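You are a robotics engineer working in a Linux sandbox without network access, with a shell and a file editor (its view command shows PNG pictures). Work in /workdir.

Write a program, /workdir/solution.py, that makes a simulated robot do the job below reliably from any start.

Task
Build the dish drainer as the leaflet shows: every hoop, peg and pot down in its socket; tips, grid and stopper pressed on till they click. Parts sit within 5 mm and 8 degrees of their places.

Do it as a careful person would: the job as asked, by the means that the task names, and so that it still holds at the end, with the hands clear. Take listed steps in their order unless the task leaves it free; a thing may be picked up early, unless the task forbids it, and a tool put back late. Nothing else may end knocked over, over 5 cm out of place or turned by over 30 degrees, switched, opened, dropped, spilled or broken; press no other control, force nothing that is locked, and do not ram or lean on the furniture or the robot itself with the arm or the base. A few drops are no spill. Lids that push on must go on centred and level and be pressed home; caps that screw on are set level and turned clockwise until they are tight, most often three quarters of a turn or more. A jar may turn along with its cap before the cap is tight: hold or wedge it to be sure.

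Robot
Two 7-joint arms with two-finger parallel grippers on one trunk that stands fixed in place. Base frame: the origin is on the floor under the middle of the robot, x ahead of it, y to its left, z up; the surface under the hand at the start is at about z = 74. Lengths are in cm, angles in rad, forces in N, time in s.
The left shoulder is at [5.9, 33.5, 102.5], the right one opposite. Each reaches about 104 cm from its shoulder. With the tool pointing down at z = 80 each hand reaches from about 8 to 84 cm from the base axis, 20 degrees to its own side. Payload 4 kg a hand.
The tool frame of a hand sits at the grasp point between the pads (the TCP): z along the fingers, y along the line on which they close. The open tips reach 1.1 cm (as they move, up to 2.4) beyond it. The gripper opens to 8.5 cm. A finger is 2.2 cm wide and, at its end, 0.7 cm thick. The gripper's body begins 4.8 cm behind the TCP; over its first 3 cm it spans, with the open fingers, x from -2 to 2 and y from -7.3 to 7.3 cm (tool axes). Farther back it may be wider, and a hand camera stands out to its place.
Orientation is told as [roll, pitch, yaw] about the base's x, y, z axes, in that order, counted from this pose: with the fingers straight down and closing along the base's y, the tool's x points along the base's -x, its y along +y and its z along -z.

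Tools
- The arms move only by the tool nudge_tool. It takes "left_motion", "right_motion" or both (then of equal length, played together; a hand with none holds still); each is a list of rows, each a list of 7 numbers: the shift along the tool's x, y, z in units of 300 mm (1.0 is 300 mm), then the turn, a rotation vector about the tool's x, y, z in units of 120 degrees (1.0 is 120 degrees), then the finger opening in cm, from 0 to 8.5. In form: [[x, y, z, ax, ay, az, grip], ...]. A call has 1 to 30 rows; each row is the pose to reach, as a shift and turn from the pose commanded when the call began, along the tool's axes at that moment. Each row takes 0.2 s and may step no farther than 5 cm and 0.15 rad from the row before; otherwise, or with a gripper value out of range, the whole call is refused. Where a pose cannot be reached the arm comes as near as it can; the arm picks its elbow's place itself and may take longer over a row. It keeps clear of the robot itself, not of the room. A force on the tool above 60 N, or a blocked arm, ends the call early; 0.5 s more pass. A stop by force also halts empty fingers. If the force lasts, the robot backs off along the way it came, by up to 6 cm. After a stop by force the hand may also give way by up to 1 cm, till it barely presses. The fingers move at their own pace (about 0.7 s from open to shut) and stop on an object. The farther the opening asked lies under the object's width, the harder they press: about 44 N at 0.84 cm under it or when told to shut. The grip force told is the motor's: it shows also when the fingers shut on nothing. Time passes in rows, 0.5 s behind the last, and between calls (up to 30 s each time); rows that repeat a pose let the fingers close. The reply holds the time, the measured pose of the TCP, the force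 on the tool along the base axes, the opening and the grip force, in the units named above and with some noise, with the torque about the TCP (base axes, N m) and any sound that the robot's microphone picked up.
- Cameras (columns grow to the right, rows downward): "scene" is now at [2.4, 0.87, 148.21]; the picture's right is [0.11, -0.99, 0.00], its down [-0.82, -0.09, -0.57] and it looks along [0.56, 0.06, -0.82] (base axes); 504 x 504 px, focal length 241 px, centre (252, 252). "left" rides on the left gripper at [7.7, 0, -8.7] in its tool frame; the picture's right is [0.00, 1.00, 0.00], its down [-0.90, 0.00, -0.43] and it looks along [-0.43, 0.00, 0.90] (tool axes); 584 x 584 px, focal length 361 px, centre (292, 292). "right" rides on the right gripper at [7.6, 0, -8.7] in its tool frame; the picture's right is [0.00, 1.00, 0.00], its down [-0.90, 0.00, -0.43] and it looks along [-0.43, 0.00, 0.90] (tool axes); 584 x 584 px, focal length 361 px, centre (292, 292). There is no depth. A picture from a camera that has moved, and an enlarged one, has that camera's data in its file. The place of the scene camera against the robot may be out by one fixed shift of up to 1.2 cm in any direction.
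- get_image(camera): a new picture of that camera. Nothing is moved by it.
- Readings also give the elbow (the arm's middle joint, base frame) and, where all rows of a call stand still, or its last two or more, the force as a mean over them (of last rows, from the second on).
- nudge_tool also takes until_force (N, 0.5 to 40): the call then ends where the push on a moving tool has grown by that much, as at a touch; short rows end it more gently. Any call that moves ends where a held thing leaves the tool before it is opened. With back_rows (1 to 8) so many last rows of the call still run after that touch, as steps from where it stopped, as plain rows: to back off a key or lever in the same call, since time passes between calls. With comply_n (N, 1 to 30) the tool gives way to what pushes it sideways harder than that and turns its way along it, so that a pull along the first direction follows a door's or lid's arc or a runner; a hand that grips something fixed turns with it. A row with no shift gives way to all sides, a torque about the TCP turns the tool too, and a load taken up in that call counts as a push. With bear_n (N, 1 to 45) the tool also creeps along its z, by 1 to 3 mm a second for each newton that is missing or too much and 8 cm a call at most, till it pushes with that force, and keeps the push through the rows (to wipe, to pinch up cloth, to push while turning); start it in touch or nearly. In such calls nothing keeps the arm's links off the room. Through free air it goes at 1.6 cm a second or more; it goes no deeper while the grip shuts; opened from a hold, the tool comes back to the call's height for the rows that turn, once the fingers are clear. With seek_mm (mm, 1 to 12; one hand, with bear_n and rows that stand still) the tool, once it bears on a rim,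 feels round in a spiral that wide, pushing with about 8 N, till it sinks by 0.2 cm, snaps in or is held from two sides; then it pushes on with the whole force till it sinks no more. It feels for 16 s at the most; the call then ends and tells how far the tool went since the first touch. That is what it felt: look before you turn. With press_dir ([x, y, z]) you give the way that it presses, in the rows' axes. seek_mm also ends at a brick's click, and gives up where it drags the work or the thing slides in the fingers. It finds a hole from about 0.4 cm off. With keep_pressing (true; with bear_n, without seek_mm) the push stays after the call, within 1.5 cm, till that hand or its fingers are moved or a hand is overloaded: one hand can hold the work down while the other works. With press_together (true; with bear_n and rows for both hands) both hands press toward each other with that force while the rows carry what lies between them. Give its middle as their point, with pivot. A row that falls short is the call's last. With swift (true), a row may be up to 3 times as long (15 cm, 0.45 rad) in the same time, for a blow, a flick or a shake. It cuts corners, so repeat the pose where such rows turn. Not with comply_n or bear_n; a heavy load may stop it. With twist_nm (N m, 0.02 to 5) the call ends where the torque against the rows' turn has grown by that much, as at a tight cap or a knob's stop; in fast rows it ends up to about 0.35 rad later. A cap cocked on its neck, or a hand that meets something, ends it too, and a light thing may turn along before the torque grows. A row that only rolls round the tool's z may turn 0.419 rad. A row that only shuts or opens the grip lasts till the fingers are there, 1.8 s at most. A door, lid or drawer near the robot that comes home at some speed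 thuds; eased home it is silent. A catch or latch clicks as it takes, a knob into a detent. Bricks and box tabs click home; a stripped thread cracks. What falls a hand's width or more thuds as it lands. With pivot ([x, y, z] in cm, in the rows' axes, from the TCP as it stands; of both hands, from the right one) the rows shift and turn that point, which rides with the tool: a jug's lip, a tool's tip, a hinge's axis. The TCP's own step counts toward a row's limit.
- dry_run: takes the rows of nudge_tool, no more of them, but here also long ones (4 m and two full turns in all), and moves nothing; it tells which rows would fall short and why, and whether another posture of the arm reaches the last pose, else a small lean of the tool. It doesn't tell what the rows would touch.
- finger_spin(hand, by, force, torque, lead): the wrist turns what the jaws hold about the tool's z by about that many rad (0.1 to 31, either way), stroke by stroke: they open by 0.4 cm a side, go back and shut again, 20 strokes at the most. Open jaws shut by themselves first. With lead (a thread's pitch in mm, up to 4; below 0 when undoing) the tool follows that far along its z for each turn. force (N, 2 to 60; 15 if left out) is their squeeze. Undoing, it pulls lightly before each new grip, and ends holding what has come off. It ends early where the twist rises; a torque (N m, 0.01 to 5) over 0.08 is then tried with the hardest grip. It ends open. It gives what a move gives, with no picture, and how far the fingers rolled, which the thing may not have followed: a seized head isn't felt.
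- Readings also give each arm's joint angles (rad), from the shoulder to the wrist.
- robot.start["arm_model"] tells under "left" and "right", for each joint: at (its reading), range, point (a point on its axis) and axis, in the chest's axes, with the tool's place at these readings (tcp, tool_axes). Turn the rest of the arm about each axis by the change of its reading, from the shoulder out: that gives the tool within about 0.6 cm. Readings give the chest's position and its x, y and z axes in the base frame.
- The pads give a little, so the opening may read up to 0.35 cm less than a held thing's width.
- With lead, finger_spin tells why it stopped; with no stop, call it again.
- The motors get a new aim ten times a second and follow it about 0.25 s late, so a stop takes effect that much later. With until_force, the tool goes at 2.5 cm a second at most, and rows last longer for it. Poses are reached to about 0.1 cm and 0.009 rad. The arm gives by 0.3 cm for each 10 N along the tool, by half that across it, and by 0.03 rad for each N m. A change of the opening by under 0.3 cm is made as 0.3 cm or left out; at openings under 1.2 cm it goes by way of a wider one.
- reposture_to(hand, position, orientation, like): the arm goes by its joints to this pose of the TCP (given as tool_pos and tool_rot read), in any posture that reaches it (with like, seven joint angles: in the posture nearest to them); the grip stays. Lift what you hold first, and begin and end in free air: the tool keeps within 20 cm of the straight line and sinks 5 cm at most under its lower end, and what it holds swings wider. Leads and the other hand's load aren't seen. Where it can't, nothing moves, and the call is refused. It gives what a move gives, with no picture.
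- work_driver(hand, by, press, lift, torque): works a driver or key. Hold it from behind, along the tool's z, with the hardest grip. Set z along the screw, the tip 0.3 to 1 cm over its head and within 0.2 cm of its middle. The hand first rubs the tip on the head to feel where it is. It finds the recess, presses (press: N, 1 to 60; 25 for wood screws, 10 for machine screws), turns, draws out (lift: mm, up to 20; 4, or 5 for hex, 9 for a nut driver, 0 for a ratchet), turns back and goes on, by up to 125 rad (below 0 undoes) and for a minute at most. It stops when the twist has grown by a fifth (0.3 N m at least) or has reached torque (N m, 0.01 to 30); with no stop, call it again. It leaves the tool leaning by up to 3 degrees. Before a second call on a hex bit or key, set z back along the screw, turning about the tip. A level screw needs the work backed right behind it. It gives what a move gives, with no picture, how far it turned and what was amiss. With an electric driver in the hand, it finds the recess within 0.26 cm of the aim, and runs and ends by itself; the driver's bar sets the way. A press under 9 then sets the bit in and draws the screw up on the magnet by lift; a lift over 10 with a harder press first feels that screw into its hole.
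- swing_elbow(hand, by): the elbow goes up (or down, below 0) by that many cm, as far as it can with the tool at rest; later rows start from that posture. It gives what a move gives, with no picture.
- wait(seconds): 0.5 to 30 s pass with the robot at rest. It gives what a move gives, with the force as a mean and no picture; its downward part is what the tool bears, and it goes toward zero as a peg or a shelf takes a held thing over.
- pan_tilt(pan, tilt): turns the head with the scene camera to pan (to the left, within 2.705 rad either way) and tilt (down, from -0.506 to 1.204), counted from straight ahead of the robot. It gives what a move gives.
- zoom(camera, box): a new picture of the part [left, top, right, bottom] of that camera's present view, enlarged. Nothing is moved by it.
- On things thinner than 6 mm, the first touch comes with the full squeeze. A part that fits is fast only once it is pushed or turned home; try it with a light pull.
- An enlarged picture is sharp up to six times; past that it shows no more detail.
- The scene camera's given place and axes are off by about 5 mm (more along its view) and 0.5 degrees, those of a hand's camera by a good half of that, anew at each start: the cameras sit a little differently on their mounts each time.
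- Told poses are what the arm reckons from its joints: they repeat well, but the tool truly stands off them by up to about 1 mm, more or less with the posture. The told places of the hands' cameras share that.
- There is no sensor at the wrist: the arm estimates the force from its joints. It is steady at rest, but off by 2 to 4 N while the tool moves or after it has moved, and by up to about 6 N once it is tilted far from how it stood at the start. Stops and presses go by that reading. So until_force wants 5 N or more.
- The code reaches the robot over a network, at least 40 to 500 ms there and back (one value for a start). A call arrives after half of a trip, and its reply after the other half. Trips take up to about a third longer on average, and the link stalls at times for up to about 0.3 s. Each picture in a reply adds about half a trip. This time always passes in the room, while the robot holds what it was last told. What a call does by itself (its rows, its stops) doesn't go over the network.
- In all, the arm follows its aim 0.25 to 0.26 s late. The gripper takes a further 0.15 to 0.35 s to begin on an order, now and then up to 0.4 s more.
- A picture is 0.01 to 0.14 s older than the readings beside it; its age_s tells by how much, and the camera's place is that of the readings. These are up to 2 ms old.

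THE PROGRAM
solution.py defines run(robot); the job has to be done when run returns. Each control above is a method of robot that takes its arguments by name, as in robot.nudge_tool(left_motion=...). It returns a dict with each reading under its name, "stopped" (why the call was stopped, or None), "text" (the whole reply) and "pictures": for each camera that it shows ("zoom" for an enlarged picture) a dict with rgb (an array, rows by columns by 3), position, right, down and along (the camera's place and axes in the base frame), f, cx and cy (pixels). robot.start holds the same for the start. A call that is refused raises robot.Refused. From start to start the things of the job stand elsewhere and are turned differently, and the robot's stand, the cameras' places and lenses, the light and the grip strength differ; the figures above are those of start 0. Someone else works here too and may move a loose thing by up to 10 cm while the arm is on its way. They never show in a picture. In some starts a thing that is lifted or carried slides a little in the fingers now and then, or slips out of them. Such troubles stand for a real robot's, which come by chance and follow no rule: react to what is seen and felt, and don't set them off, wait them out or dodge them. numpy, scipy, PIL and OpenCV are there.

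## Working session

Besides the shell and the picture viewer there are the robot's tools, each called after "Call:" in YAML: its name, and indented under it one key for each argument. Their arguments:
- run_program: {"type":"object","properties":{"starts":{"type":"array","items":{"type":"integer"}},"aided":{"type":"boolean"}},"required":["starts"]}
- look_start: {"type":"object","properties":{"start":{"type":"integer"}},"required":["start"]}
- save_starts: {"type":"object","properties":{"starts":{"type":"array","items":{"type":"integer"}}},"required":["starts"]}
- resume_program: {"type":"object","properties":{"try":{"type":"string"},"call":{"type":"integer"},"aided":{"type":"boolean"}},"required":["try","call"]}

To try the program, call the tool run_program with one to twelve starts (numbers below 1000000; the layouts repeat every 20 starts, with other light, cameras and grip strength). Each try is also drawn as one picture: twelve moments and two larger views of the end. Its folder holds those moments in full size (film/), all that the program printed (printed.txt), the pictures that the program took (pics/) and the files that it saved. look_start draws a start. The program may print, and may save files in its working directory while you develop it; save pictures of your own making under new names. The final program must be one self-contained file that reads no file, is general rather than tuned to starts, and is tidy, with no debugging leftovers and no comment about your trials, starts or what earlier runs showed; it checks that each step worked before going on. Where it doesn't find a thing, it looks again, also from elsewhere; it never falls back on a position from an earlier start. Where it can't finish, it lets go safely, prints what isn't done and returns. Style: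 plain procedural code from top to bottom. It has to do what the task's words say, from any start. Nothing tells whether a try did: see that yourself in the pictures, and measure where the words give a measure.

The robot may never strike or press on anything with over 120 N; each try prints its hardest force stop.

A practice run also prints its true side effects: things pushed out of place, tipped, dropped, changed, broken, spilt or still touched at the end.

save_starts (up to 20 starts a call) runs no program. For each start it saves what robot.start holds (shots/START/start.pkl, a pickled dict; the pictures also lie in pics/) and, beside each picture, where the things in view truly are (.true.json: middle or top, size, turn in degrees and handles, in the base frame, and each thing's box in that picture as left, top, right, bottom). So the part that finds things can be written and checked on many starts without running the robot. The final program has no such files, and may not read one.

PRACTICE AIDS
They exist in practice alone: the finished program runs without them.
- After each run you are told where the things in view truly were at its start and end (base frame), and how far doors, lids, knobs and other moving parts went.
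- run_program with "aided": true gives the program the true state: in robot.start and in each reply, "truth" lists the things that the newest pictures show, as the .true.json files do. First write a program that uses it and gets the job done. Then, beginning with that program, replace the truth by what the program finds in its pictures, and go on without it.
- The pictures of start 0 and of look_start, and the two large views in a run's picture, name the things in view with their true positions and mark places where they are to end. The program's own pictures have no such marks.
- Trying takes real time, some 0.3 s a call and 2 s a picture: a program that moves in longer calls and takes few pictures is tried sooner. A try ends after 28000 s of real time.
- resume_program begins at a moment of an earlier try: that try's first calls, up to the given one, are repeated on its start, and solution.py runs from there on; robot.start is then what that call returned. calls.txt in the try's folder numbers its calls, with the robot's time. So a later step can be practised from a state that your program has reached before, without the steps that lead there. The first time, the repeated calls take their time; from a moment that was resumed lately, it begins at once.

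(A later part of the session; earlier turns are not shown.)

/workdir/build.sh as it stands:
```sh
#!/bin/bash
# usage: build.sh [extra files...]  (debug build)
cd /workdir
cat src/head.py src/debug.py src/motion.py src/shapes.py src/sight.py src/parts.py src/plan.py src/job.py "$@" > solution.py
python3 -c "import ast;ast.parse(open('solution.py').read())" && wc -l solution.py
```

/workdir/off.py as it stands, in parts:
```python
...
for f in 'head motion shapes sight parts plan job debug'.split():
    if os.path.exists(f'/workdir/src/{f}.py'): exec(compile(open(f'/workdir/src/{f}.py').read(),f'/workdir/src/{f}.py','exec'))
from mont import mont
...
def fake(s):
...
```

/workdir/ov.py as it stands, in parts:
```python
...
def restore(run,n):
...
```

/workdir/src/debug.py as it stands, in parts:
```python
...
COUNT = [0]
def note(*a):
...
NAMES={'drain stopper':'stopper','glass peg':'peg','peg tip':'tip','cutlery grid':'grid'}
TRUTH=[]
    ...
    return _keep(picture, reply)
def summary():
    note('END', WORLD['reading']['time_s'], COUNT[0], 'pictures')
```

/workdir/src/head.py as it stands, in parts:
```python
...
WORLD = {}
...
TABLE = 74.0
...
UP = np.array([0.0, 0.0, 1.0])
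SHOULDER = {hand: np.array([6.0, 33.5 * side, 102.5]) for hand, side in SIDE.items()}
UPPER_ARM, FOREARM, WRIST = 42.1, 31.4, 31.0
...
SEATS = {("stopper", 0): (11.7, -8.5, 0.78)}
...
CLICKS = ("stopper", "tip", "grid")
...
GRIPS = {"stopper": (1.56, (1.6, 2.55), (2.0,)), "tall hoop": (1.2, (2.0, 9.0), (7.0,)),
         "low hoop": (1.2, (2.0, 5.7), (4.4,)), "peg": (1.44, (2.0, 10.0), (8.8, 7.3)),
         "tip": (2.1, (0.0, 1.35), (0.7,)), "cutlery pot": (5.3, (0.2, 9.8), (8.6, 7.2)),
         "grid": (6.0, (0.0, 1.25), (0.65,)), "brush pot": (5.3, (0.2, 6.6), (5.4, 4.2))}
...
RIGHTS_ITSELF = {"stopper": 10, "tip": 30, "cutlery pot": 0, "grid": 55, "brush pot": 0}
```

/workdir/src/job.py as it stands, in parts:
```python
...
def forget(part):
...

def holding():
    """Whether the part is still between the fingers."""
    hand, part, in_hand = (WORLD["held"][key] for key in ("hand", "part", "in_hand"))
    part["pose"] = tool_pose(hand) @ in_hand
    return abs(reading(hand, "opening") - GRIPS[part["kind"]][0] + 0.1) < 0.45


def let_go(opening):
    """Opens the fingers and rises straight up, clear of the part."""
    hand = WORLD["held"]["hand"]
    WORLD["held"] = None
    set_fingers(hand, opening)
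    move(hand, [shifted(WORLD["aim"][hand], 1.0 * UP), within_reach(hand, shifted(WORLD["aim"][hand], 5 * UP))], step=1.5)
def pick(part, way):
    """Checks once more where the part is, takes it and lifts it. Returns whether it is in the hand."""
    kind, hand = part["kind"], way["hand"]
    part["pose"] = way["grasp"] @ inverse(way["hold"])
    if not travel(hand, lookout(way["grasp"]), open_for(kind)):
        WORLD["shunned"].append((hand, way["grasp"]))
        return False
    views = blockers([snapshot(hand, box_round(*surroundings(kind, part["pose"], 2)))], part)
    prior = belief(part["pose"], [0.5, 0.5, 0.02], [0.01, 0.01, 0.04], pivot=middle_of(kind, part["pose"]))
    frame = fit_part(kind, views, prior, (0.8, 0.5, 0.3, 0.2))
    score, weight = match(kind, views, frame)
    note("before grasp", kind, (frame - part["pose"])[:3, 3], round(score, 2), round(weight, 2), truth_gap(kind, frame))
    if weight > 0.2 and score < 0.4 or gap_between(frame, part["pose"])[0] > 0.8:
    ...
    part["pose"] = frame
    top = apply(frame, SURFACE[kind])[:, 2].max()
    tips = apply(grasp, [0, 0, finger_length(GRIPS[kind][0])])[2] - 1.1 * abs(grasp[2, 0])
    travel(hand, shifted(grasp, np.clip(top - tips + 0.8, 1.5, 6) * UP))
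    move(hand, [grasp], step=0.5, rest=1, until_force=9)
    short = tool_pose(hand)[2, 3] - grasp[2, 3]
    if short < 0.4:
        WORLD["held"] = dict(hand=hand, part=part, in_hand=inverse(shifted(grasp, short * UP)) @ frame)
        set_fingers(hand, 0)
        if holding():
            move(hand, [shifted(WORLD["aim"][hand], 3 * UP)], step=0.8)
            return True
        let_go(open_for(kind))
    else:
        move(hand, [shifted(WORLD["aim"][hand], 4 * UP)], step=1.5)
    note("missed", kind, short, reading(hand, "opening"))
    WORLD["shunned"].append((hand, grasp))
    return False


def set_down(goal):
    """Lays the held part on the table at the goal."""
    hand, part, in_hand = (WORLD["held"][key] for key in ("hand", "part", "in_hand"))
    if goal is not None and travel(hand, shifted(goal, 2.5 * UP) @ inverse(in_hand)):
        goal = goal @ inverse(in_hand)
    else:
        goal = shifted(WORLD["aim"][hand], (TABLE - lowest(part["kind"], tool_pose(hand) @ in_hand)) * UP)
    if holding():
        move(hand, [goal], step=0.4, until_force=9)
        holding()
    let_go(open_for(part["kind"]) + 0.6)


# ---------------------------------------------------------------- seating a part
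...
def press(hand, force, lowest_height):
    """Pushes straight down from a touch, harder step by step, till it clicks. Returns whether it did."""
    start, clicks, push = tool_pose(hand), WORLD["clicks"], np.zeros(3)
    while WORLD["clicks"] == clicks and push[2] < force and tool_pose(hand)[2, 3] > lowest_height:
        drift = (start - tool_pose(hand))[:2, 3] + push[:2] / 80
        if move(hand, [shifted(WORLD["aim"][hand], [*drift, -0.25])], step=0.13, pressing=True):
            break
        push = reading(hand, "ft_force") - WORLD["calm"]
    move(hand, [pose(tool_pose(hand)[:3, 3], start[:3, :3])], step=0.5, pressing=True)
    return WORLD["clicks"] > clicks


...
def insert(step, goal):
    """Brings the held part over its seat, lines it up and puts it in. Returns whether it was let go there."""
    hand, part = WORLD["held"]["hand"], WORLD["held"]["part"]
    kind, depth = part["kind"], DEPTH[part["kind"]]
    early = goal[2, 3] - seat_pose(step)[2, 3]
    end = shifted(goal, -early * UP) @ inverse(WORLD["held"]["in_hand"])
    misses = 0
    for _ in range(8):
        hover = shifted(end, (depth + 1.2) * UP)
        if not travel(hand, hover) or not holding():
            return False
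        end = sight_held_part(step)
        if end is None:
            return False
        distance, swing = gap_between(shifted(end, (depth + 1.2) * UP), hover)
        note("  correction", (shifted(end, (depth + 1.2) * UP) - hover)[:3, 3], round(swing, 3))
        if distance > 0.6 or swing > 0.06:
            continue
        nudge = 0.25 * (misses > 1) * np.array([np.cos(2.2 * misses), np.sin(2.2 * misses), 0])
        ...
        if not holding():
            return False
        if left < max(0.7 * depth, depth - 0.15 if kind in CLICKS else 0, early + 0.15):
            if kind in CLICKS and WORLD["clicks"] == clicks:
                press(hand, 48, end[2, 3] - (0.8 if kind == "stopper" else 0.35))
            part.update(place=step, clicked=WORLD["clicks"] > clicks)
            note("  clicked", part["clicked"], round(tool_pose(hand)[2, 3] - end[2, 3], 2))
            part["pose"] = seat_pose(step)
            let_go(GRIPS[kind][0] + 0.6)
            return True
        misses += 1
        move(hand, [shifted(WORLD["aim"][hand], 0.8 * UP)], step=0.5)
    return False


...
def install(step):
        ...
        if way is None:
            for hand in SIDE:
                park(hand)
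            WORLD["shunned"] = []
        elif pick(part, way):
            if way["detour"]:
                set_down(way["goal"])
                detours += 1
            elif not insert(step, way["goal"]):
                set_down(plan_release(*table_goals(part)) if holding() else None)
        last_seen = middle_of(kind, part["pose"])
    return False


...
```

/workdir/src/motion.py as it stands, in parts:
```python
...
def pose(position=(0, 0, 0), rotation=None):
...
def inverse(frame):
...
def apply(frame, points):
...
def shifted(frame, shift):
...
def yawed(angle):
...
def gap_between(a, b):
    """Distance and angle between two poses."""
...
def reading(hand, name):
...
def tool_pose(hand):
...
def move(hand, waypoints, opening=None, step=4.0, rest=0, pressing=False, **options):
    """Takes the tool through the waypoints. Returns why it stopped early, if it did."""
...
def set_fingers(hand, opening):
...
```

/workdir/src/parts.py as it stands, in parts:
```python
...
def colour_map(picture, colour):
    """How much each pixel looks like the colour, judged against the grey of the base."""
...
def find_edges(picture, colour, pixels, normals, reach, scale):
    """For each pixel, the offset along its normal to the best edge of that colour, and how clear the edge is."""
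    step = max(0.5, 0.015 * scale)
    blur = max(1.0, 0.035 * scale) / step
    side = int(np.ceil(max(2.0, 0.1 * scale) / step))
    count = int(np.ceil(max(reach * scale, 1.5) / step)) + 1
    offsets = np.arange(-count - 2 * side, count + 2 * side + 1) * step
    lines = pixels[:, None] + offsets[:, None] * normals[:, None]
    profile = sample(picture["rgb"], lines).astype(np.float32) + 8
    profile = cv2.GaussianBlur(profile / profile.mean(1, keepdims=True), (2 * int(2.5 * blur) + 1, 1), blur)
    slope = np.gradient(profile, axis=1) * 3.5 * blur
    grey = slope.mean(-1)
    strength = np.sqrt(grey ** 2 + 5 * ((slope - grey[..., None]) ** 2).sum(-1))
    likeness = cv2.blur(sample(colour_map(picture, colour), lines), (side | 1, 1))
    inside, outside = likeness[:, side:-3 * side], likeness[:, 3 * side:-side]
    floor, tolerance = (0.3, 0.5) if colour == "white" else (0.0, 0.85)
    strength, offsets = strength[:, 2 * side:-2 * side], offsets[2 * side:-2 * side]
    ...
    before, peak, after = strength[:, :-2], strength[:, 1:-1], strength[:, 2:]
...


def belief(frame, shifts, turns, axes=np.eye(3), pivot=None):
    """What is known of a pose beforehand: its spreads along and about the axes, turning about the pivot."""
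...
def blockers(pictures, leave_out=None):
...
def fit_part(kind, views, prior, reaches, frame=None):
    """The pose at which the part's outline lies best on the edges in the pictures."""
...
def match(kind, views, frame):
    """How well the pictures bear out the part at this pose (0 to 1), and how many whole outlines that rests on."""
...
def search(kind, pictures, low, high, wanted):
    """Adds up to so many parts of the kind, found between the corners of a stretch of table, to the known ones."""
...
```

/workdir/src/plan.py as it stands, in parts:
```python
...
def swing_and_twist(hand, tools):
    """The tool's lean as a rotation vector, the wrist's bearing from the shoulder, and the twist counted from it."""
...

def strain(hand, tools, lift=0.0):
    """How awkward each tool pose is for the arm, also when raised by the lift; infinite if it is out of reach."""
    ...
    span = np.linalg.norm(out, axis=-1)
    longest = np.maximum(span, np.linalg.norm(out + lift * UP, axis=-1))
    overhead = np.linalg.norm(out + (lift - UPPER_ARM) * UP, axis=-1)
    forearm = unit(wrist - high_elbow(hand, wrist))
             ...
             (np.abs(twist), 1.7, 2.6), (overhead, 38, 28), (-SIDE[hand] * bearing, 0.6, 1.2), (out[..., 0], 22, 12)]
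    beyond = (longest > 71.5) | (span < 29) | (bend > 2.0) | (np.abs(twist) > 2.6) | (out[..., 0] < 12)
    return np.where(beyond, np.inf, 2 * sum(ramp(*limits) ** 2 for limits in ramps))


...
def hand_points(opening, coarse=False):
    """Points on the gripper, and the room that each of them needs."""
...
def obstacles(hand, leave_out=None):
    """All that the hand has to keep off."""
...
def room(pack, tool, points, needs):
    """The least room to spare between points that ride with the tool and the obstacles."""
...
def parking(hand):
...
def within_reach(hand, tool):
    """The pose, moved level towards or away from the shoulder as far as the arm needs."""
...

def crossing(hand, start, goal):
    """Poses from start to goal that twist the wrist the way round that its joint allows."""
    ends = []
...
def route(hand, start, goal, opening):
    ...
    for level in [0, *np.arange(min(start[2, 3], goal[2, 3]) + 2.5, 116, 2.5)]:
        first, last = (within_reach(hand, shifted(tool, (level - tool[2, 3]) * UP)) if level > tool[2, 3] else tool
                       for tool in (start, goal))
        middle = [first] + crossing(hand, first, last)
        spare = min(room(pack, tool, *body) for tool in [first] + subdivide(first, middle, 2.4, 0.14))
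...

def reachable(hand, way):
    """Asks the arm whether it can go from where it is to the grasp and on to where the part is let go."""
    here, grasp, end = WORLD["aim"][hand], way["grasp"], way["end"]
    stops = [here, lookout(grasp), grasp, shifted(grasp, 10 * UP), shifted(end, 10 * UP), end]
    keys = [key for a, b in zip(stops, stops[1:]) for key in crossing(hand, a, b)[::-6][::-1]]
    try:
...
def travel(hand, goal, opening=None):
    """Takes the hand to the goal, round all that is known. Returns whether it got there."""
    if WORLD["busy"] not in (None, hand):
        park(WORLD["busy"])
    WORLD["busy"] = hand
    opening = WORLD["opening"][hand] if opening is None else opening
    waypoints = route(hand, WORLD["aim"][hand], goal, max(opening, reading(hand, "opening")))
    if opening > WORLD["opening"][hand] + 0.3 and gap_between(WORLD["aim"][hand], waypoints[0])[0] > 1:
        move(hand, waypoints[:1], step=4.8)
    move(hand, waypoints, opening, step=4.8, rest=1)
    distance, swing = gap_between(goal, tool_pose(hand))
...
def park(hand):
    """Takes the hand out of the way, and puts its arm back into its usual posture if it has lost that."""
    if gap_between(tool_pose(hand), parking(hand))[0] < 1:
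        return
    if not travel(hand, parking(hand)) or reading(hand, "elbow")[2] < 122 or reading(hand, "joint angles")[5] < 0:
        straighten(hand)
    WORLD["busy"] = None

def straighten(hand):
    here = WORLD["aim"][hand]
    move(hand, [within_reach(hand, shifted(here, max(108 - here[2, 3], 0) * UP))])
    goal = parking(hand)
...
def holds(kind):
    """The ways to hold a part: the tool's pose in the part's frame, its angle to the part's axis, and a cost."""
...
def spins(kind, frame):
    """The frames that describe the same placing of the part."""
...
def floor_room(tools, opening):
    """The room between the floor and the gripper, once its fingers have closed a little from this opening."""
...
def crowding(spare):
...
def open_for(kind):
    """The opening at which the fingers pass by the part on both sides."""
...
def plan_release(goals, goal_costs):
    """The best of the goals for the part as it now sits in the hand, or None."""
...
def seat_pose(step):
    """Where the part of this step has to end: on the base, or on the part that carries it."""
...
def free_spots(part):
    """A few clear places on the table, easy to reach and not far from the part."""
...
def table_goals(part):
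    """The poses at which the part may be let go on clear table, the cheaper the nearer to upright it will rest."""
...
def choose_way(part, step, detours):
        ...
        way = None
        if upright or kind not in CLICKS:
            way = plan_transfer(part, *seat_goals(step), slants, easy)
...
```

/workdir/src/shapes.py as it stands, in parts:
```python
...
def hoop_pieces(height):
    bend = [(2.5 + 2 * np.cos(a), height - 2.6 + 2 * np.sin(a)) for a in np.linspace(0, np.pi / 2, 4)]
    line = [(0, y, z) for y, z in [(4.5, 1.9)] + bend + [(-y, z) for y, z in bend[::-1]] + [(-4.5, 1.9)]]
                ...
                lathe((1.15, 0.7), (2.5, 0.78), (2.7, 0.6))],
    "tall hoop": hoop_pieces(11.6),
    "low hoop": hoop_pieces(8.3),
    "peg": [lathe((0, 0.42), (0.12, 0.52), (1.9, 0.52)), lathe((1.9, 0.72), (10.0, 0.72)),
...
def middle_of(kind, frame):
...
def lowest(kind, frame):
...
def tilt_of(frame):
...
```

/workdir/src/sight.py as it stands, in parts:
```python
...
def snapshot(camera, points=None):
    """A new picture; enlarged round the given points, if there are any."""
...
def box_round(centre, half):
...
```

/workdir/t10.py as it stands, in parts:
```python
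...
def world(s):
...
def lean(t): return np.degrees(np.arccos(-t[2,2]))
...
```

```bash
cd /workdir && python3 - <<'E'
import re
def sub(f,a,b,n=1):
    s=open(f).read(); assert s.count(a)>=1,(f,a); open(f,'w').write(s.replace(a,b) if n==0 else s.replace(a,b,n))
sub('src/shapes.py',"bend = [(2.5 + 2 * np.cos(a), height - 2.6 + 2 * np.sin(a)) for","bend = [(2.25 + 2.25 * np.cos(a), height - 2.85 + 2.25 * np.sin(a)) for")
sub('src/shapes.py',"hoop_pieces(11.6)","hoop_pieces(11.47)")
sub('src/shapes.py',"hoop_pieces(8.3)","hoop_pieces(8.17)")
E
cat > ed.py <<'E'
def sub(f,a,b,n=1):
    f='/workdir/src/'+f+'.py'; s=open(f).read(); assert s.count(a)>=1,(f,a); assert n==0 or s.count(a)==1,('many',f,a); open(f,'w').write(s.replace(a,b))
def fun(f,name,new):
    """replace the top-level function of that name"""
    import re
    f='/workdir/src/'+f+'.py'; s=open(f).read()
    m=re.search(r'^(@[^\n]*\n)?def '+name+r'\(.*?(?=^\n\n\S|\Z)',s,re.S|re.M); assert m,name
    open(f,'w').write(s[:m.start()]+new.strip('\n')+'\n'+s[m.end():] if new.strip() else s[:m.start()]+s[m.end()+2:])
E
export OMP_NUM_THREADS=1; (python3 t10.py '[0,1,2,3,5,9]' > v/a.txt &  python3 t10.py '[10,12,14,16,18]' > v/b.txt; wait); cat v/a.txt v/b.txt | cut -c1-700
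```

```text
0 0.6s sto0: r c1.0 a10 l10/10 | low0: l c1.8 a0 l0/0 early0.8 | peg0: r c1.0 a20 l20/20 | tip0: l c1.8 a0 l0/0 | tip1: r c2.2 a10 l10/10 | cut0: [90->0 r c1.5 a90 l15/90 @52,-50] r c0.0 a0 l0/0 | gri0: r c2.1 a20 l12/20
1 0.3s tal0: l c0.7 a20 l20/20 | tal2: l c0.6 a10 l10/10 | low0: l c1.8 a0 l0/0 early0.8 | low1: l c0.7 a20 l20/20 | peg0: r c1.3 a30 l30/30 | peg1: r c1.1 a20 l20/20 | peg2: r c0.9 a30 l30/30 | tip0: [180->105 r c6.4 a140 l40/35 @48,-57] [90->20 r c1.5 a80 l10/60 @58,-52] r c1.9 a0 l0/0 | tip2: r c3.1 a30 l30/30 | cut0: r c3.3 a80 l10/80 | gri0: r c2.3 a20 l24/20
2 1.3s sto0: [113->10 r c3.1 a80 l33/70 @48,-56] r c1.7 a20 l20/20 | tal0: l c1.1 a10 l10/10 | tal2: l c0.8 a10 l10/10 | low0: l c2.1 a0 l0/0 early0.8 | low1: l c1.5 a20 l20/20 | peg0: r c0.7 a10 l10/10 | peg2: r c1.0 a20 l20/20 | tip1: r c1.8 a10 l10/10 | tip2: r c2.6 a20 l36/20 | cut0: r c0.8 a20 l9/20 | gri0: r c4.2 a0 l0/0 | bru0: r c1.4 a10 l10/10
3 0.3s tal0: l c1.4 a30 l30/30 | low0: l c1.9 a0 l0/0 early0.8 | peg0: r c1.0 a20 l20/20 | peg1: r c0.5 a10 l10/10 | tip0: r c2.0 a10 l10/10 | tip2: [135->90 r c5.4 a120 l15/30 @50,-55] [90->20 r c1.5 a80 l10/60 @50,-54] r c0.5 a0 l0/0
5 0.4s low0: l c2.2 a0 l0/0 early0.8 | low1: l c0.5 a10 l10/10 | low2: l c0.5 a10 l10/10 | peg0: r c1.0 a30 l30/30 | peg1: r c0.6 a20 l20/20 | tip0: l c1.5 a0 l0/0 | tip1: l c1.1 a0 l0/0 | tip2: [180->135 r c6.2 a160 l20/25 @48,-61] [135->30 r c3.2 a70 l65/40 @48,-58] r c0.7 a0 l0/0 | cut0: r c0.5 a10 l10/10 | gri0: r c1.1 a10 l24/10
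9 0.7s sto0: r c2.0 a30 l30/30 | tal1: l c0.6 a10 l10/10 | low0: l c3.0 a10 l10/10 early1.1 | peg0: r c1.4 a30 l30/30 | peg1: r c1.2 a20 l20/20 | peg2: r c1.0 a20 l20/20 | tip0: l c2.4 a0 l0/0 | tip1: r c2.8 a20 l20/20 | tip2: [135->90 r c6.8 a120 l19/30 @50,-53] [90->20 r c1.7 a80 l10/60 @54,-42] r c1.2 a0 l0/0 | cut0: r c4.0 a80 l18/80 | bru0: r c0.7 a10 l10/10
10 0.8s low0: l c1.8 a0 l0/0 early0.8 | tip2: [180->90 r c5.4 a120 l60/30 @46,-59] [90->20 r c1.6 a80 l10/60 @44,-70] r c0.2 a0 l0/0 | cut0: r c0.5 a10 l10/10
12 0.3s low0: l c1.8 a0 l0/0 early0.8 | tip2: [135->30 r c4.0 a90 l45/60 @44,-66] r c0.3 a0 l0/0 | cut0: r c0.6 a20 l8/20 | bru0: r c1.4 a30 l16/30
14 0.8s low0: l c2.3 a0 l0/0 early0.8 | peg0: r c1.5 a30 l30/30 | peg1: r c1.0 a20 l20/20 | tip0: l c2.1 a0 l0/0 | tip1: [135->105 r c6.8 a120 l19/15 @50,-55] [90->20 r c1.5 a80 l10/60 @52,-44] r c1.3 a0 l0/0 | tip2: r c4.4 a40 l20/40
16 0.2s tal0: l c0.5 a10 l10/10 | low0: l c2.6 a10 l10/10 early1.1 | low2: l c0.6 a10 l10/10 | peg0: r c0.8 a20 l20/20 | tip0: r c1.9 a10 l10/10 | tip2: [180->90 r c6.0 a120 l60/30 @50,-55] [90->20 r c1.6 a80 l10/60 @48,-66] r c0.3 a0 l0/0 | cut0: r c0.5 a10 l10/10
18 0.4s sto0: NONE | tal0: l c1.2 a20 l20/20 | tal1: l c0.7 a10 l10/10 | low0: l c1.8 a0 l0/0 early0.8 | peg0: r c0.6 a10 l10/10 | peg1: r c0.6 a20 l20/20 | peg2: r c0.6 a20 l20/20 | tip0: r c1.7 a10 l10/10 | tip1: r c2.7 a20 l20/20 | tip2: [135->105 r c6.5 a140 l11/35 @48,-63] [90->20 r c1.6 a80 l10/60 @50,-68] r c2.2 a20 l20/20 | cut0: r c0.6 a10 l10/10 | gri0: r c1.5 a10 l6/10 | bru0: r c0.9 a20 l20/20
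```

```bash
cd /workdir && cat > t12.py <<'E'
exec(open('t10.py').read().split("if __name__")[0])
world(18)
part=next(p for p in WORLD['parts'] if p['kind']=='stopper'); print(part['pose'].round(2), np.degrees(tilt_of(part['pose'])))
for p in WORLD['parts']:
    if p['pose'][1,3]<-10: print(p['kind'],middle_of(p['kind'],p['pose']).round(1),end='; ')
print(WORLD['leaflet'][:2,3], WORLD['boards']['pegs'][0][:2,3], WORLD['base'][:2,3])
grips,ang,hc=holds('stopper'); grasps=spins('stopper',part['pose'])[None]@grips[:,None]
fl=crowding(floor_room(grasps,open_for('stopper'))); st=strain('right',grasps,11); roll=6*grasps[...,2,1]**2
c=fl+st+roll+hc[:,None]; pack=obstacles('right',part); body=hand_points(3.8)
for a in np.unique(ang):
    m=c[ang==a]; i,j=np.unravel_index(m.argmin(),m.shape); g=grasps[ang==a][i,j]
    if np.isfinite(m.min()): print(round(np.degrees(a)),'cost %.1f'%m.min(),'lean %.0f'%lean(g),'strain %.1f'%st[ang==a][i,j],'floor %.1f'%fl[ang==a][i,j],'room',[round(float(room(pack,shifted(g,r*UP),*body)),1) for r in (0,3,9)])
print(free_spots(part))
E
python3 t12.py; python3 -c "
from PIL import Image
im=Image.open('/workdir/shots/18/pics/000_scene.png') if __import__('os').path.exists('/workdir/shots/18/pics/000_scene.png') else None
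print(im)"; ls shots/18/pics; grep PIC runs/009_start38/log.txt | head -30 | tr '\n' ' '
```

```text
[[ -0.07   0.98   0.17  71.34]
 [  0.38   0.19  -0.9  -42.71]
 [ -0.92  -0.    -0.39  75.73]
 [  0.     0.     0.     1.  ]] 112.99911125942951
peg [ 46.9 -29.5  80.2]; peg [ 53.1 -29.5  80.2]; peg [ 59.3 -29.5  80.2]; brush pot [ 72.1 -24.4  78.1]; cutlery pot [ 60.5 -37.3  79.7]; grid [ 48.4 -39.   75.5]; tip [ 53.  -26.1  75.7]; tip [ 41.2 -20.1  74.9]; tip [ 41.4 -36.   75.1]; stopper [ 71.6 -43.9  75.2]; [83.4 -0.6] [ 58.47 -29.48] [59.4   3.94]
[array([ 50., -54.,  74.]), array([ 60., -54.,  74.])]
<PIL.PngImagePlugin.PngImageFile image mode=RGB size=504x504 at 0x7FC2D11656A0>
000_left.json
000_left.png
000_left.true.json
000_right.json
000_right.png
000_right.true.json
000_scene.json
000_scene.png
000_scene.true.json
PIC 1 scene PIC 2 scene_base PIC 3 scene_left PIC 4 scene_near PIC 5 scene_far PIC 6 scene_leaflet PIC 7 cal_left0 PIC 8 cal_left1 PIC 9 cal_left2 PIC 10 over_left0 PIC 11 over_left1 PIC 12 over_left2 PIC 13 close_hoop PIC 14 close_hoop PIC 15 cal_right0 PIC 16 cal_right1 PIC 17 cal_right2 PIC 18 over_right0 PIC 19 over_right1 PIC 20 over_right2 PIC 21 close_glass_peg PIC 22 close_glass_peg PIC 23 close_cutlery_pot PIC 24 close_cutlery_pot PIC 25 close_cutlery_grid PIC 26 close_cutlery_grid PIC 27 close_peg_tip PIC 28 close_peg_tip PIC 29 close_peg_tip PIC 30 close_peg_tip 
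```

```bash
cd /workdir && cat >> t12.py <<'E'
print(np.isnan(c).sum(), np.isfinite(fl).sum(), np.isfinite(st).sum(), len(grips), np.unique(np.degrees(ang).round()))
fr=floor_room(grasps,3.8)
for a in np.unique(ang):
    m=np.where(np.isfinite(st),fr,-9)[ang==a]; print(round(np.degrees(a)),round(m.max(),2),round(fr[ang==a].max(),2),end=' | ')
E
python3 t12.py | tail -2
```

```text
0 12 506 200 [-100.  -90.  -80.  -70.  -60.  -50.  -40.  -30.  -20.  -10.    0.   10.   20.   30.   40.   50.   60.   70.   80.   90.  100.]
-100 -0.08 0.36 | -90 -0.31 0.2 | -80 -0.4 0.11 | -70 -0.59 -0.09 | -60 -1.18 -0.27 | -50 -2.83 -0.41 | -40 -9.0 -1.87 | -30 -9.0 -3.21 | -20 -9.0 -6.75 | -10 -9.0 -13.23 | 0 -9.0 -19.19 | 10 -9.0 -13.23 | 20 -9.0 -9.68 | 30 -9.0 -7.32 | 40 -9.0 -5.93 | 50 -5.21 -3.96 | 60 -2.63 -1.53 | 70 -0.59 -0.09 | 80 -0.4 0.11 | 90 -0.31 0.2 | 100 -0.08 0.36 | 
```

```bash
cd /workdir && cat >> t12.py <<'E'
print()
for n in np.argsort(-fr.ravel())[:6]:
    i,j=np.unravel_index(n,fr.shape); g=grasps[i,j]; w=apply(g,[0,0,-WRIST])
    print(round(fr[i,j],2),round(np.degrees(ang[i])),g[:3,3],g[:3,2],'wrist',w,np.linalg.norm(w-SHOULDER['right']).round(1),np.linalg.norm(w+11*UP-SHOULDER['right']).round(1),swing_and_twist('right',g)[2].round(2),st[i,j])
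E
python3 t12.py | tail -6
```

```text
0.36 100 [ 71.9  -45.7   77.03] [-0.04  0.22 -0.97] wrist [ 73.2  -52.55 107.24] 70.0 71.6 -1.41 inf
0.36 -100 [ 71.9  -45.7   77.03] [-0.04  0.22 -0.97] wrist [ 73.2  -52.55 107.24] 70.0 71.6 1.73 inf
0.21 -100 [ 71.9  -45.67  76.89] [-0.04  0.22 -0.97] wrist [ 73.19 -52.52 107.09] 70.0 71.6 1.73 inf
0.21 100 [ 71.9  -45.67  76.89] [-0.04  0.22 -0.97] wrist [ 73.19 -52.52 107.09] 70.0 71.6 -1.41 inf
0.2 -90 [ 71.91 -45.72  76.93] [-0.07  0.38 -0.92] wrist [ 74.16 -57.62 105.47] 72.4 73.6 1.8 inf
0.2 90 [ 71.91 -45.72  76.93] [-0.07  0.38 -0.92] wrist [ 74.16 -57.62 105.47] 72.4 73.6 -1.34 inf
```

```bash
cd /workdir && python3 - <<'E'
from ed import *
sub('plan',"""    longest = np.maximum(span, np.linalg.norm(out + lift * UP, axis=-1))
""","""    raised, longest = (np.maximum(span, np.linalg.norm(out + rise * UP, axis=-1)) for rise in (3, lift))
""")
sub('plan',"beyond = (longest > 71.5)","beyond = (raised > 71.5)")
sub('plan',"def strain(hand, tools, lift=0.0):","def strain(hand, tools, lift=3.0):")
sub('plan',"""    here, grasp, end = WORLD["aim"][hand], way["grasp"], way["end"]
    stops = [here, lookout(grasp), grasp, shifted(grasp, 10 * UP), shifted(end, 10 * UP), end]
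""","""    engage(hand)
    here, grasp, end = WORLD["aim"][hand], way["grasp"], way["end"]
    stops = [here, lookout(hand, grasp), grasp, raised(hand, grasp, 10), raised(hand, end, 10), end]
""")
sub('plan',"""    if WORLD["busy"] not in (None, hand):
        park(WORLD["busy"])
    WORLD["busy"] = hand
""","""    engage(hand)
""")
sub('plan',"def reachable(hand, way):",'''def engage(hand):
    """Makes this the working hand; only one is over the table at a time."""
    if WORLD["busy"] not in (None, hand):
        park(WORLD["busy"])
    WORLD["busy"] = hand


def reachable(hand, way):''')
sub('plan',"def crossing(hand, start, goal):",'''def raised(hand, tool, rise):
    return within_reach(hand, shifted(tool, rise * UP)) if rise > 0 else tool


def crossing(hand, start, goal):''')
sub('plan',"""        first, last = (within_reach(hand, shifted(tool, (level - tool[2, 3]) * UP)) if level > tool[2, 3] else tool
                       for tool in (start, goal))
""","""        first, last = (raised(hand, tool, level - tool[2, 3]) for tool in (start, goal))
""")
sub('plan',"""    move(hand, [within_reach(hand, shifted(here, max(108 - here[2, 3], 0) * UP))])""","""    move(hand, [raised(hand, here, 108 - here[2, 3])])""")
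sub('plan',"raised, longest = (","stretch, longest = (")
sub('plan',"beyond = (raised > 71.5)","beyond = (stretch > 71.5)")
fun('plan','lookout','''
def lookout(hand, grasp):
    """Where the hand waits before a grasp, with the part in its camera's view."""
    return raised(hand, shifted(grasp, -8 * grasp[:3, 2]), 2)
''')
sub('plan','''    if gap_between(tool_pose(hand), parking(hand))[0] < 1:
        return
    if not travel(hand, parking(hand)) or reading(hand, "elbow")[2] < 122 or reading(hand, "joint angles")[5] < 0:
        straighten(hand)
    WORLD["busy"] = None''','''    if gap_between(tool_pose(hand), parking(hand))[0] > 1:
        if not travel(hand, parking(hand)) or reading(hand, "elbow")[2] < 122 or reading(hand, "joint angles")[5] < 0:
            straighten(hand)
    if WORLD["busy"] == hand:
        WORLD["busy"] = None''')
sub('plan',"if upright or kind not in CLICKS:","if upright or kind not in RIGHTS_ITSELF:")
sub('job',"lookout(way[\"grasp\"])","lookout(hand, way[\"grasp\"])")
E
python3 t10.py '[1,9,18]' | cut -c1-420
```

```text
1 0.5s tal0: l c0.7 a20 l20/20 | tal2: l c0.6 a10 l10/10 | low0: l c1.8 a0 l0/0 early0.8 | low1: l c0.7 a20 l20/20 | peg0: r c1.3 a30 l30/30 | peg1: r c1.1 a20 l20/20 | peg2: r c0.9 a30 l30/30 | tip0: [180->105 r c6.4 a140 l40/35 @48,-57] [90->20 r c1.5 a80 l10/60 @58,-52] r c1.9 a0 l0/0 | tip2: r c3.1 a30 l30/30 | cut0: [90->0 r c0.3 a80 l10/80 @60,-50] r c0.0 a0 l0/0 | gri0: r c2.3 a20 l24/20
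9 0.7s sto0: r c2.0 a30 l30/30 | tal1: l c0.6 a10 l10/10 | low0: l c3.0 a10 l10/10 early1.1 | peg0: r c1.4 a30 l30/30 | peg1: r c1.2 a20 l20/20 | peg2: r c1.0 a20 l20/20 | tip0: l c2.4 a0 l0/0 | tip1: r c2.8 a20 l20/20 | tip2: [135->90 r c6.8 a120 l19/30 @50,-53] [90->20 r c1.7 a80 l10/60 @54,-42] r c1.2 a0 l0/0 | cut0: [90->0 r c0.8 a90 l15/90 @52,-44] r c0.1 a0 l0/0 | bru0: r c0.7 a10 l10/10
18 0.4s sto0: [113->53 r c7.0 a100 l13/47 @59,-53] [53->0 r c0.4 a50 l3/50 @48,-64] r c1.8 a20 l20/20 | tal0: l c1.2 a20 l20/20 | tal1: l c0.7 a10 l10/10 | low0: l c1.8 a0 l0/0 early0.8 | peg0: r c0.6 a10 l10/10 | peg1: r c0.6 a20 l20/20 | peg2: r c0.6 a20 l20/20 | tip0: r c1.7 a10 l10/10 | tip1: r c2.7 a20 l20/20 | tip2: [135->105 r c6.5 a140 l11/35 @48,-63] [90->20 r c1.6 a80 l10/60 @50,-68] r c2.2 a20 l20/20 | cut
```

```bash
cd /workdir && grep -vE '^ \.|  fit' runs/013_start8/log.txt | sed -n '22,50p' | cut -c1-170
```

```text
calibration 0.3621574906119369 {'left': array([ 0.45,  0.11, -0.02, -1.98,  1.73, -1.48]), 'right': array([-0.06, -0.1 ,  0.87, -0.26, -0.7 ,  1.54]), 'scene': array([ 0.
== ('stopper', 0) 0 66.8
PIC 20 right
PIC 21 right
examined stopper [ 46.13 -15.28  76.14] 0 0.95 
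way ('right', False, 0.0, 'lean', array([0., 0.]), 'to', 0)
PIC 22 right
before grasp stopper [ 0.    0.05 -0.  ] 0.98 1.0 
PIC 23 scene
PIC 24 right
  anchor 0.48 6 0.4 1 [0.07 0.04] [48.31  5.01]
  held stopper 0.32 [ 0.02 -0.01  0.02] [ 0.  0. -0.] 
  held stopper 0.27 [-0.14  0.01 -0.64] [-0.   -0.03 -0.  ] 
  correction [-0.06 -0.03  0.02] 0.0
  inserted stopper left 0.16
  clicked True 0.01
== ('stopper', 0) 1 102.5
PIC 25 scene
PIC 26 right
  anchor 0.51 5 0.59 1 [0.04 0.01] [48.26  5.03]
checked ('stopper', 0) 0.31 1.77 rise 0.05 
PIC 27 right
PIC 28 scene
PIC 29 right
  anchor 0.52 9 0.42 1 [0.02 0.04] [48.26  5.02]
checked ('stopper', 0) 0.64 2.0 rise 0.03 
== ('tall hoop', 0) 0 105.5
way ('left', False, 0.5, 'lean', array([0., 0.]), 'to', 0)
PIC 30 left
```

```bash
cd /workdir && python3 ov.py 013_start8 23 24 25 26 28 29
```

```text
(no output)
```

View /workdir/v/m.png

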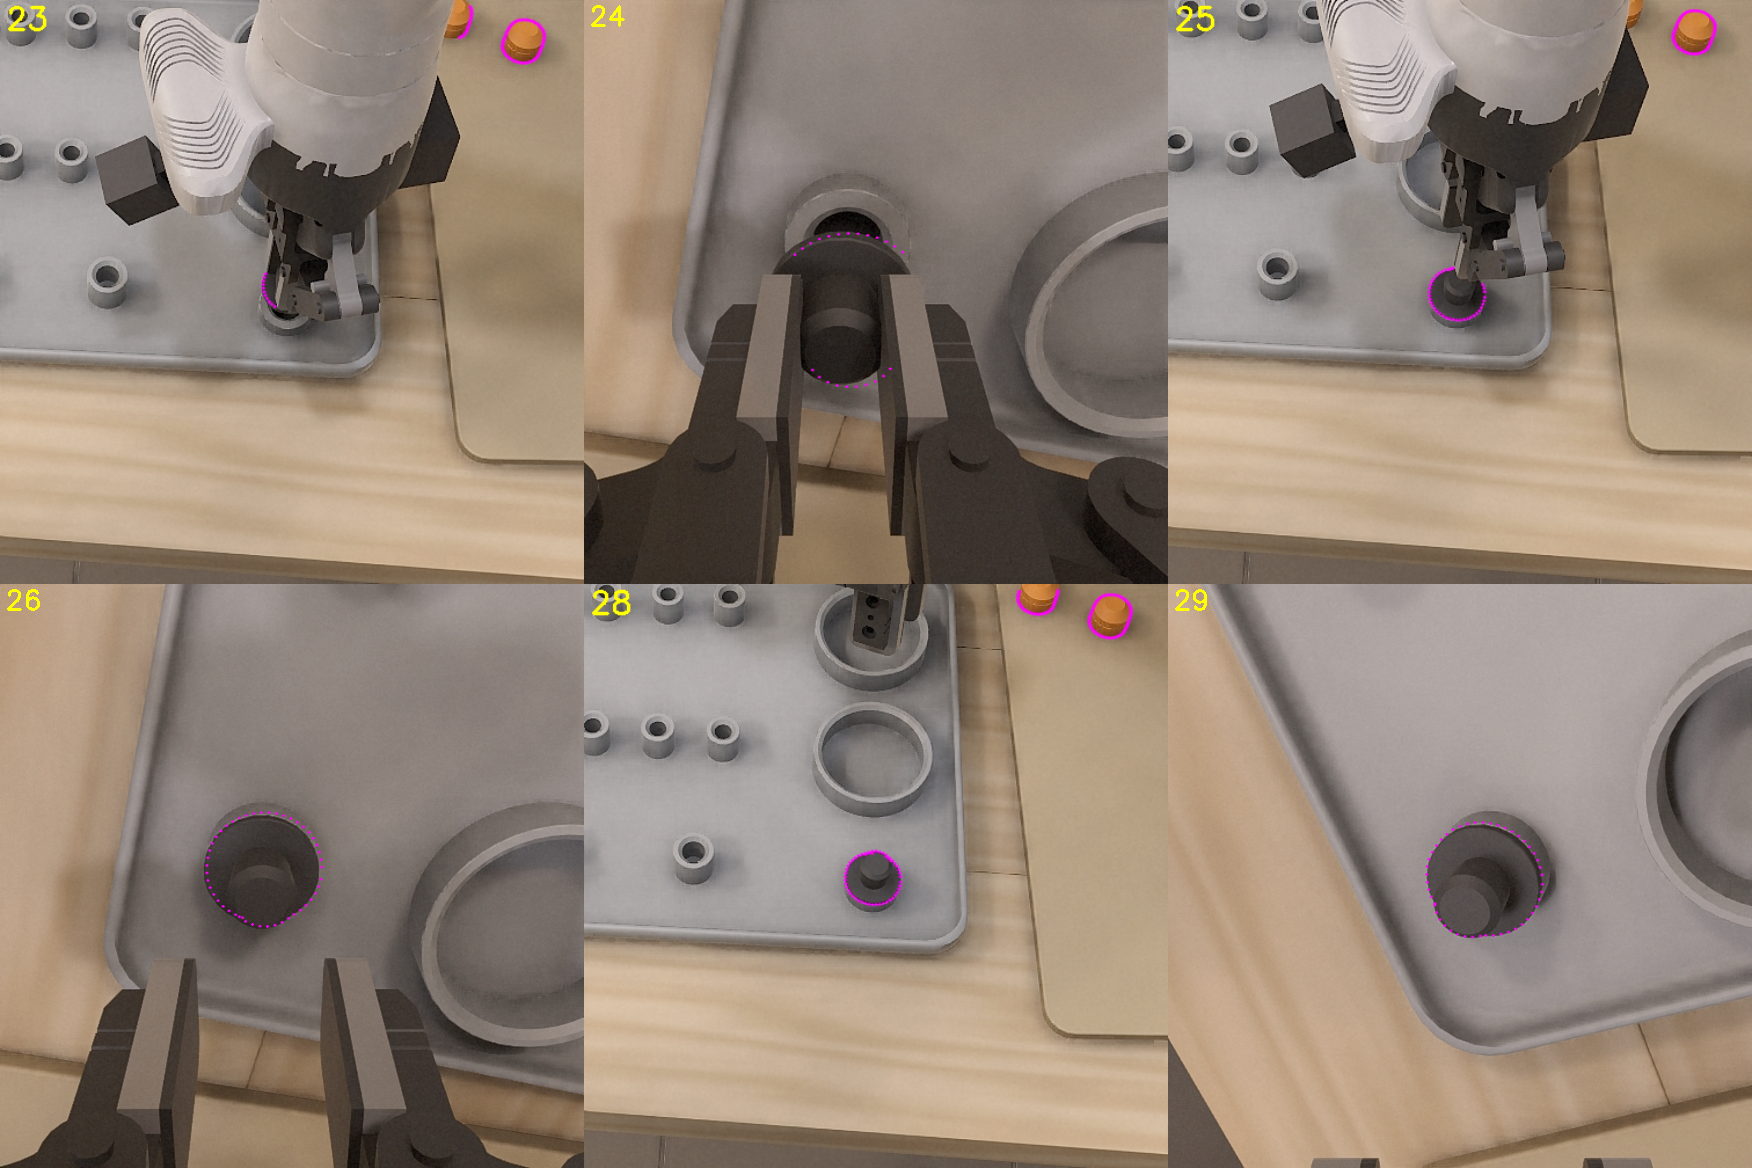

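```bash
cd /workdir && cat > t13.py <<'E'
exec(open('ov.py').read().split("if __name__")[0])
fake(8); run='runs/013_start8'
def test():
  for n in (20,21,22,23,24,25,26,28,29):
    p=restore(run,n); part=next(q for q in WORLD['parts'] if q['kind']=='stopper'); v=blockers([p],part)
    F=fit_part('stopper',v,belief(part['pose'],[.1,.1,.1],[.01]*3),(.3,.2))
    print(n,'%.2f/%.1f'%match('stopper',v,F),'off: %.2f %.2f'%tuple(match('stopper',v,shifted(F,d))[0] for d in ([.6,.3,0],[0,-3,0])),end=' | ')
  print()
test()
p=restore(run,26); print(colour_map(p,'black')[[285,250,300,350,380],[260,260,330,240,240]],(p['tone']-WORLD['grey']['right'])[[285,250,300,350,380],[260,260,330,240,240],0])
src=open('src/parts.py').read()
s2=src.replace("    likeness = cv2.blur","    strength *= (grey > 0) | (colour != 'black')\n    likeness = cv2.blur").replace('(0.3, 0.5) if colour == "white"','(0.3, 0.5) if colour in ("white","black")')
exec(s2); test()
E
python3 t13.py
```

```text
20 0.96/1.0 off: 0.10 0.00 | 21 0.96/1.0 off: 0.11 0.00 | 22 0.98/1.0 off: 0.08 0.00 | 23 0.71/0.2 off: 0.13 0.03 | 24 0.10/0.5 off: 0.03 0.11 | 25 0.49/0.8 off: 0.05 0.13 | 26 0.16/1.0 off: 0.01 0.07 | 28 0.68/1.0 off: 0.07 0.07 | 29 0.60/1.0 off: 0.28 0.14 | 
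[1. 1. 1. 1. 1.] [-1.39 -1.66 -0.81 -1.34 -0.91]
20 0.97/1.0 off: 0.25 0.00 | 21 0.97/1.0 off: 0.20 0.02 | 22 0.98/1.0 off: 0.16 0.01 | 23 0.72/0.2 off: 0.20 0.28 | 24 0.61/0.5 off: 0.30 0.15 | 25 0.93/0.8 off: 0.19 0.20 | 26 0.97/1.0 off: 0.27 0.23 | 28 0.93/1.0 off: 0.13 0.10 | 29 0.94/1.0 off: 0.48 0.16 | 
```

```bash
cd /workdir && python3 - <<'E'
from ed import *
sub('parts',"    likeness = cv2.blur","    strength *= (grey > 0) | (colour != \"black\")\n    likeness = cv2.blur")
sub('parts','''floor, tolerance = (0.3, 0.5) if colour == "white" else (0.0, 0.85)''','''floor, tolerance = {"white": (0.3, 0.5), "black": (0.0, 0.5)}.get(colour, (0.0, 0.85))''')
sub('plan','''    if opening > WORLD["opening"][hand] + 0.3 and gap_between(WORLD["aim"][hand], waypoints[0])[0] > 1:
        move(hand, waypoints[:1], step=4.8)
''','''    if opening > WORLD["opening"][hand] + 0.3 and gap_between(WORLD["aim"][hand], waypoints[0])[0] > 1:
        move(hand, waypoints[:1], step=4.8)
''')
fun('job','holding','''
def holding():
    """Whether the part is still between the fingers. One that slips out is marked as lost where that happened."""
    held = WORLD["held"]
    if held is not None:
        held["part"]["pose"] = tool_pose(held["hand"]) @ held["in_hand"]
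        if reading(held["hand"], "opening") < 0.5 or "left the tool" in (WORLD["reading"].get("stopped") or ""):
            note("LOST", held["part"]["kind"], middle_of(held["part"]["kind"], held["part"]["pose"]))
            held["part"]["lost"] = True
            WORLD["held"] = None
    return WORLD["held"] is not None
''')
fun('job','let_go','''
def let_go(hand, opening):
    """Opens the fingers and rises straight up, clear of the part."""
    WORLD["held"] = None
    set_fingers(hand, opening)
    move(hand, [shifted(WORLD["aim"][hand], 1.0 * UP), raised(hand, WORLD["aim"][hand], 5)], step=1.5)
''')
sub('job','''        set_fingers(hand, 0)
        if holding():
            move(hand, [shifted(WORLD["aim"][hand], 3 * UP)], step=0.8)
            return True
        let_go(open_for(kind))
''','''        if abs(set_fingers(hand, 0) - GRIPS[kind][0] + 0.1) < 0.45:
            move(hand, [shifted(WORLD["aim"][hand], 3 * UP)], step=0.8)
            return holding()
        let_go(hand, open_for(kind))
''')
fun('job','set_down','''
def set_down(goal):
    """Lays the held part on the table at the goal, or right below the hand if it cannot get there."""
    hand, part, in_hand = (WORLD["held"][key] for key in ("hand", "part", "in_hand"))
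    if goal is not None and travel(hand, shifted(goal, 2.5 * UP) @ inverse(in_hand)):
        goal = goal @ inverse(in_hand)
    else:
        goal = shifted(WORLD["aim"][hand], (TABLE - lowest(part["kind"], tool_pose(hand) @ in_hand)) * UP)
    if holding():
        move(hand, [goal], step=0.4, until_force=9)
        holding()
        let_go(hand, open_for(part["kind"]) + 0.6)
''')
sub('job','''        if not travel(hand, hover) or not holding():
            return False''','''        arrived = travel(hand, hover)
        if not holding() or not arrived:
            return False''')
sub('job',"let_go(GRIPS[kind][0] + 0.6)","let_go(hand, GRIPS[kind][0] + 0.6)")
sub('job',"[*drift, -0.25])], step=0.13","[*drift, -0.36])], step=0.13")
sub('job','''            elif not insert(step, way["goal"]):
                set_down(plan_release(*table_goals(part)) if holding() else None)
        last_seen = middle_of(kind, part["pose"])
''','''            elif not insert(step, way["goal"]) and holding():
                set_down(plan_release(*table_goals(part)))
        last_seen = middle_of(kind, part["pose"])
        if part.pop("lost", False):
            forget(part)
            if gap_between(part["pose"], seat_pose(step))[0] < 4:
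                WORLD["parts"].append(dict(kind=kind, pose=seat_pose(step), place=step, clicked=False))
''')
s=open('src/debug.py').read()
s=s[:s.index('def summary')]+'''def summary():
    robot = WORLD['robot']; T = []
    if WORLD['base'] is not None and 'truth' in robot.start:
        for pts in ([[-17, -13, 0], [17, 13, 12]], [[9, -11, 0], [14, -6, 3]]):
            snapshot('scene', apply(WORLD['base'], box_round(np.mean(pts, 0), np.ptp(pts, axis=0) / 2)))
        base = next((t for t in TRUTH if t['name'] == 'drainer base'), None)
        bad = []
        if base:
            B = pose([*base['centre'][:2], 74], yawed(np.radians(base['yaw'])))
            B = min([B, B @ pose(rotation=yawed(np.pi))], key=lambda f: gap_between(f, WORLD['base'])[1])
            for step, xyz in SEATS.items():
                c = middle_of(step[0], B @ pose(xyz)); ts = [t for t in TRUTH if NAMES.get(t['name'], t['name']) == step[0]]
                if not ts:
                    if step[0] != 'stopper': bad.append((step, 'unseen'))
                    continue
                t = min(ts, key=lambda t: np.linalg.norm(t['centre'] - c)); d = t['centre'] - c
                if np.hypot(*d[:2]) > 0.4 or abs(d[2]) > 0.2 or t['tilt'] > 4: bad.append((step, d.round(1).tolist(), t['tilt']))
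        note('RESULT', 'OK' if base and not bad else 'BAD', bad, 'unclicked', [p['place'] for p in WORLD['parts'] if p['place'] and p['kind'] in CLICKS and not p['clicked']])
    note('END', WORLD['reading']['time_s'], COUNT[0], 'pictures')
'''
open('src/debug.py','w').write(s)
E
cat > sm.py <<'E'
"""python3 sm.py RUNPREFIX : one compact summary per run"""
import glob,sys,re
for d in sorted(glob.glob(f'runs/{sys.argv[1]}*'),key=lambda d:int(d.split('start')[1])):
    L=open(d+'/log.txt').read().split('\n'); step=None; ev={}
    for l in L:
        if l.startswith('=='): step=re.sub(r"[(',) ]",'',l[3:l.index(')')]); step=step[:3]+step[-1]; ev.setdefault(step,[])
        e=None
        if l.startswith('LOST'): e='LOST'+re.sub(r'\.\d*','',l[l.index('['):]).replace('  ',' ')
        elif l.startswith('hunt'): e='h'
        elif l.startswith('missed'): e='MISS'
        elif l.startswith('way None'): e='NOWAY'
        elif l.startswith('way') and 'True' in l: e='det'
        elif 'dry run' in l: e='dry'
        elif 'straighten' in l: e='STR'
        elif l.startswith('  pressed'): e='pr'+l.split()[-2][0]
        elif l.startswith('  inserted') : e='i'
        elif l.startswith('  clicked False') and step[:3] in ('sto','tip','gri'): e='noclick'
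        elif l.startswith(' .') and ('blocked' in l or 'above' in l or 'over' in l.split(']')[-1]): e='STOP'
        elif l.startswith(' .') and 'heard' in l and 'snap' not in l: e='SND'
        elif l.startswith(('MOVED','BASE')): e=l[:40]
        if e: ev.setdefault(step,[]).append(e)
    pr=open(d+'/printed.txt').read().strip().replace('\n','; ')[-200:]
    print(d[5:],next((l for l in L if l.startswith('RESULT')),'-')[7:200].replace(' [] unclicked []',''),next((l for l in L if l.startswith('END')),'NOEND')[4:],pr)
    print('   ',' | '.join(f"{s}: {' '.join(e)}" for s,e in ev.items() if e!=['i']).replace('h h','hh').replace('h h','hh'))
E
./build.sh; export OMP_NUM_THREADS=1; (python3 mock.py 18 3 > v/a.txt 2>&1 & python3 mock.py 9 8 14 > v/b.txt 2>&1; wait); grep -v '^HIT' v/a.txt v/b.txt | tail; grep -E "RESULT|LOST" v/mock18.txt v/mock9.txt
```

```text
1890 solution.py
v/a.txt:DROPPED stopper [ 56.04 -70.62  90.65]
v/a.txt:mock 18 sim 706 cpu 47 picks 22 seated 16
v/b.txt:/workdir/src/motion.py:72: UserWarning: Gimbal lock detected. Setting third angle to zero since it is not possible to uniquely determine all angles.
v/b.txt:  reply = getattr(WORLD["robot"], control)(**arguments)
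v/b.txt:DROPPED peg [45.61 -9.94 83.18]
v/b.txt:DROPPED tip [ 45.31 -18.12  79.76]
v/b.txt:mock 9 sim 695 cpu 46 picks 22 seated 16
v/mock18.txt:LOST stopper [ 52.01 -63.99  90.68]
v/mock9.txt:LOST peg [38.74 -7.23 83.19]
v/mock9.txt:LOST tip [ 47.71 -12.94  79.79]
```

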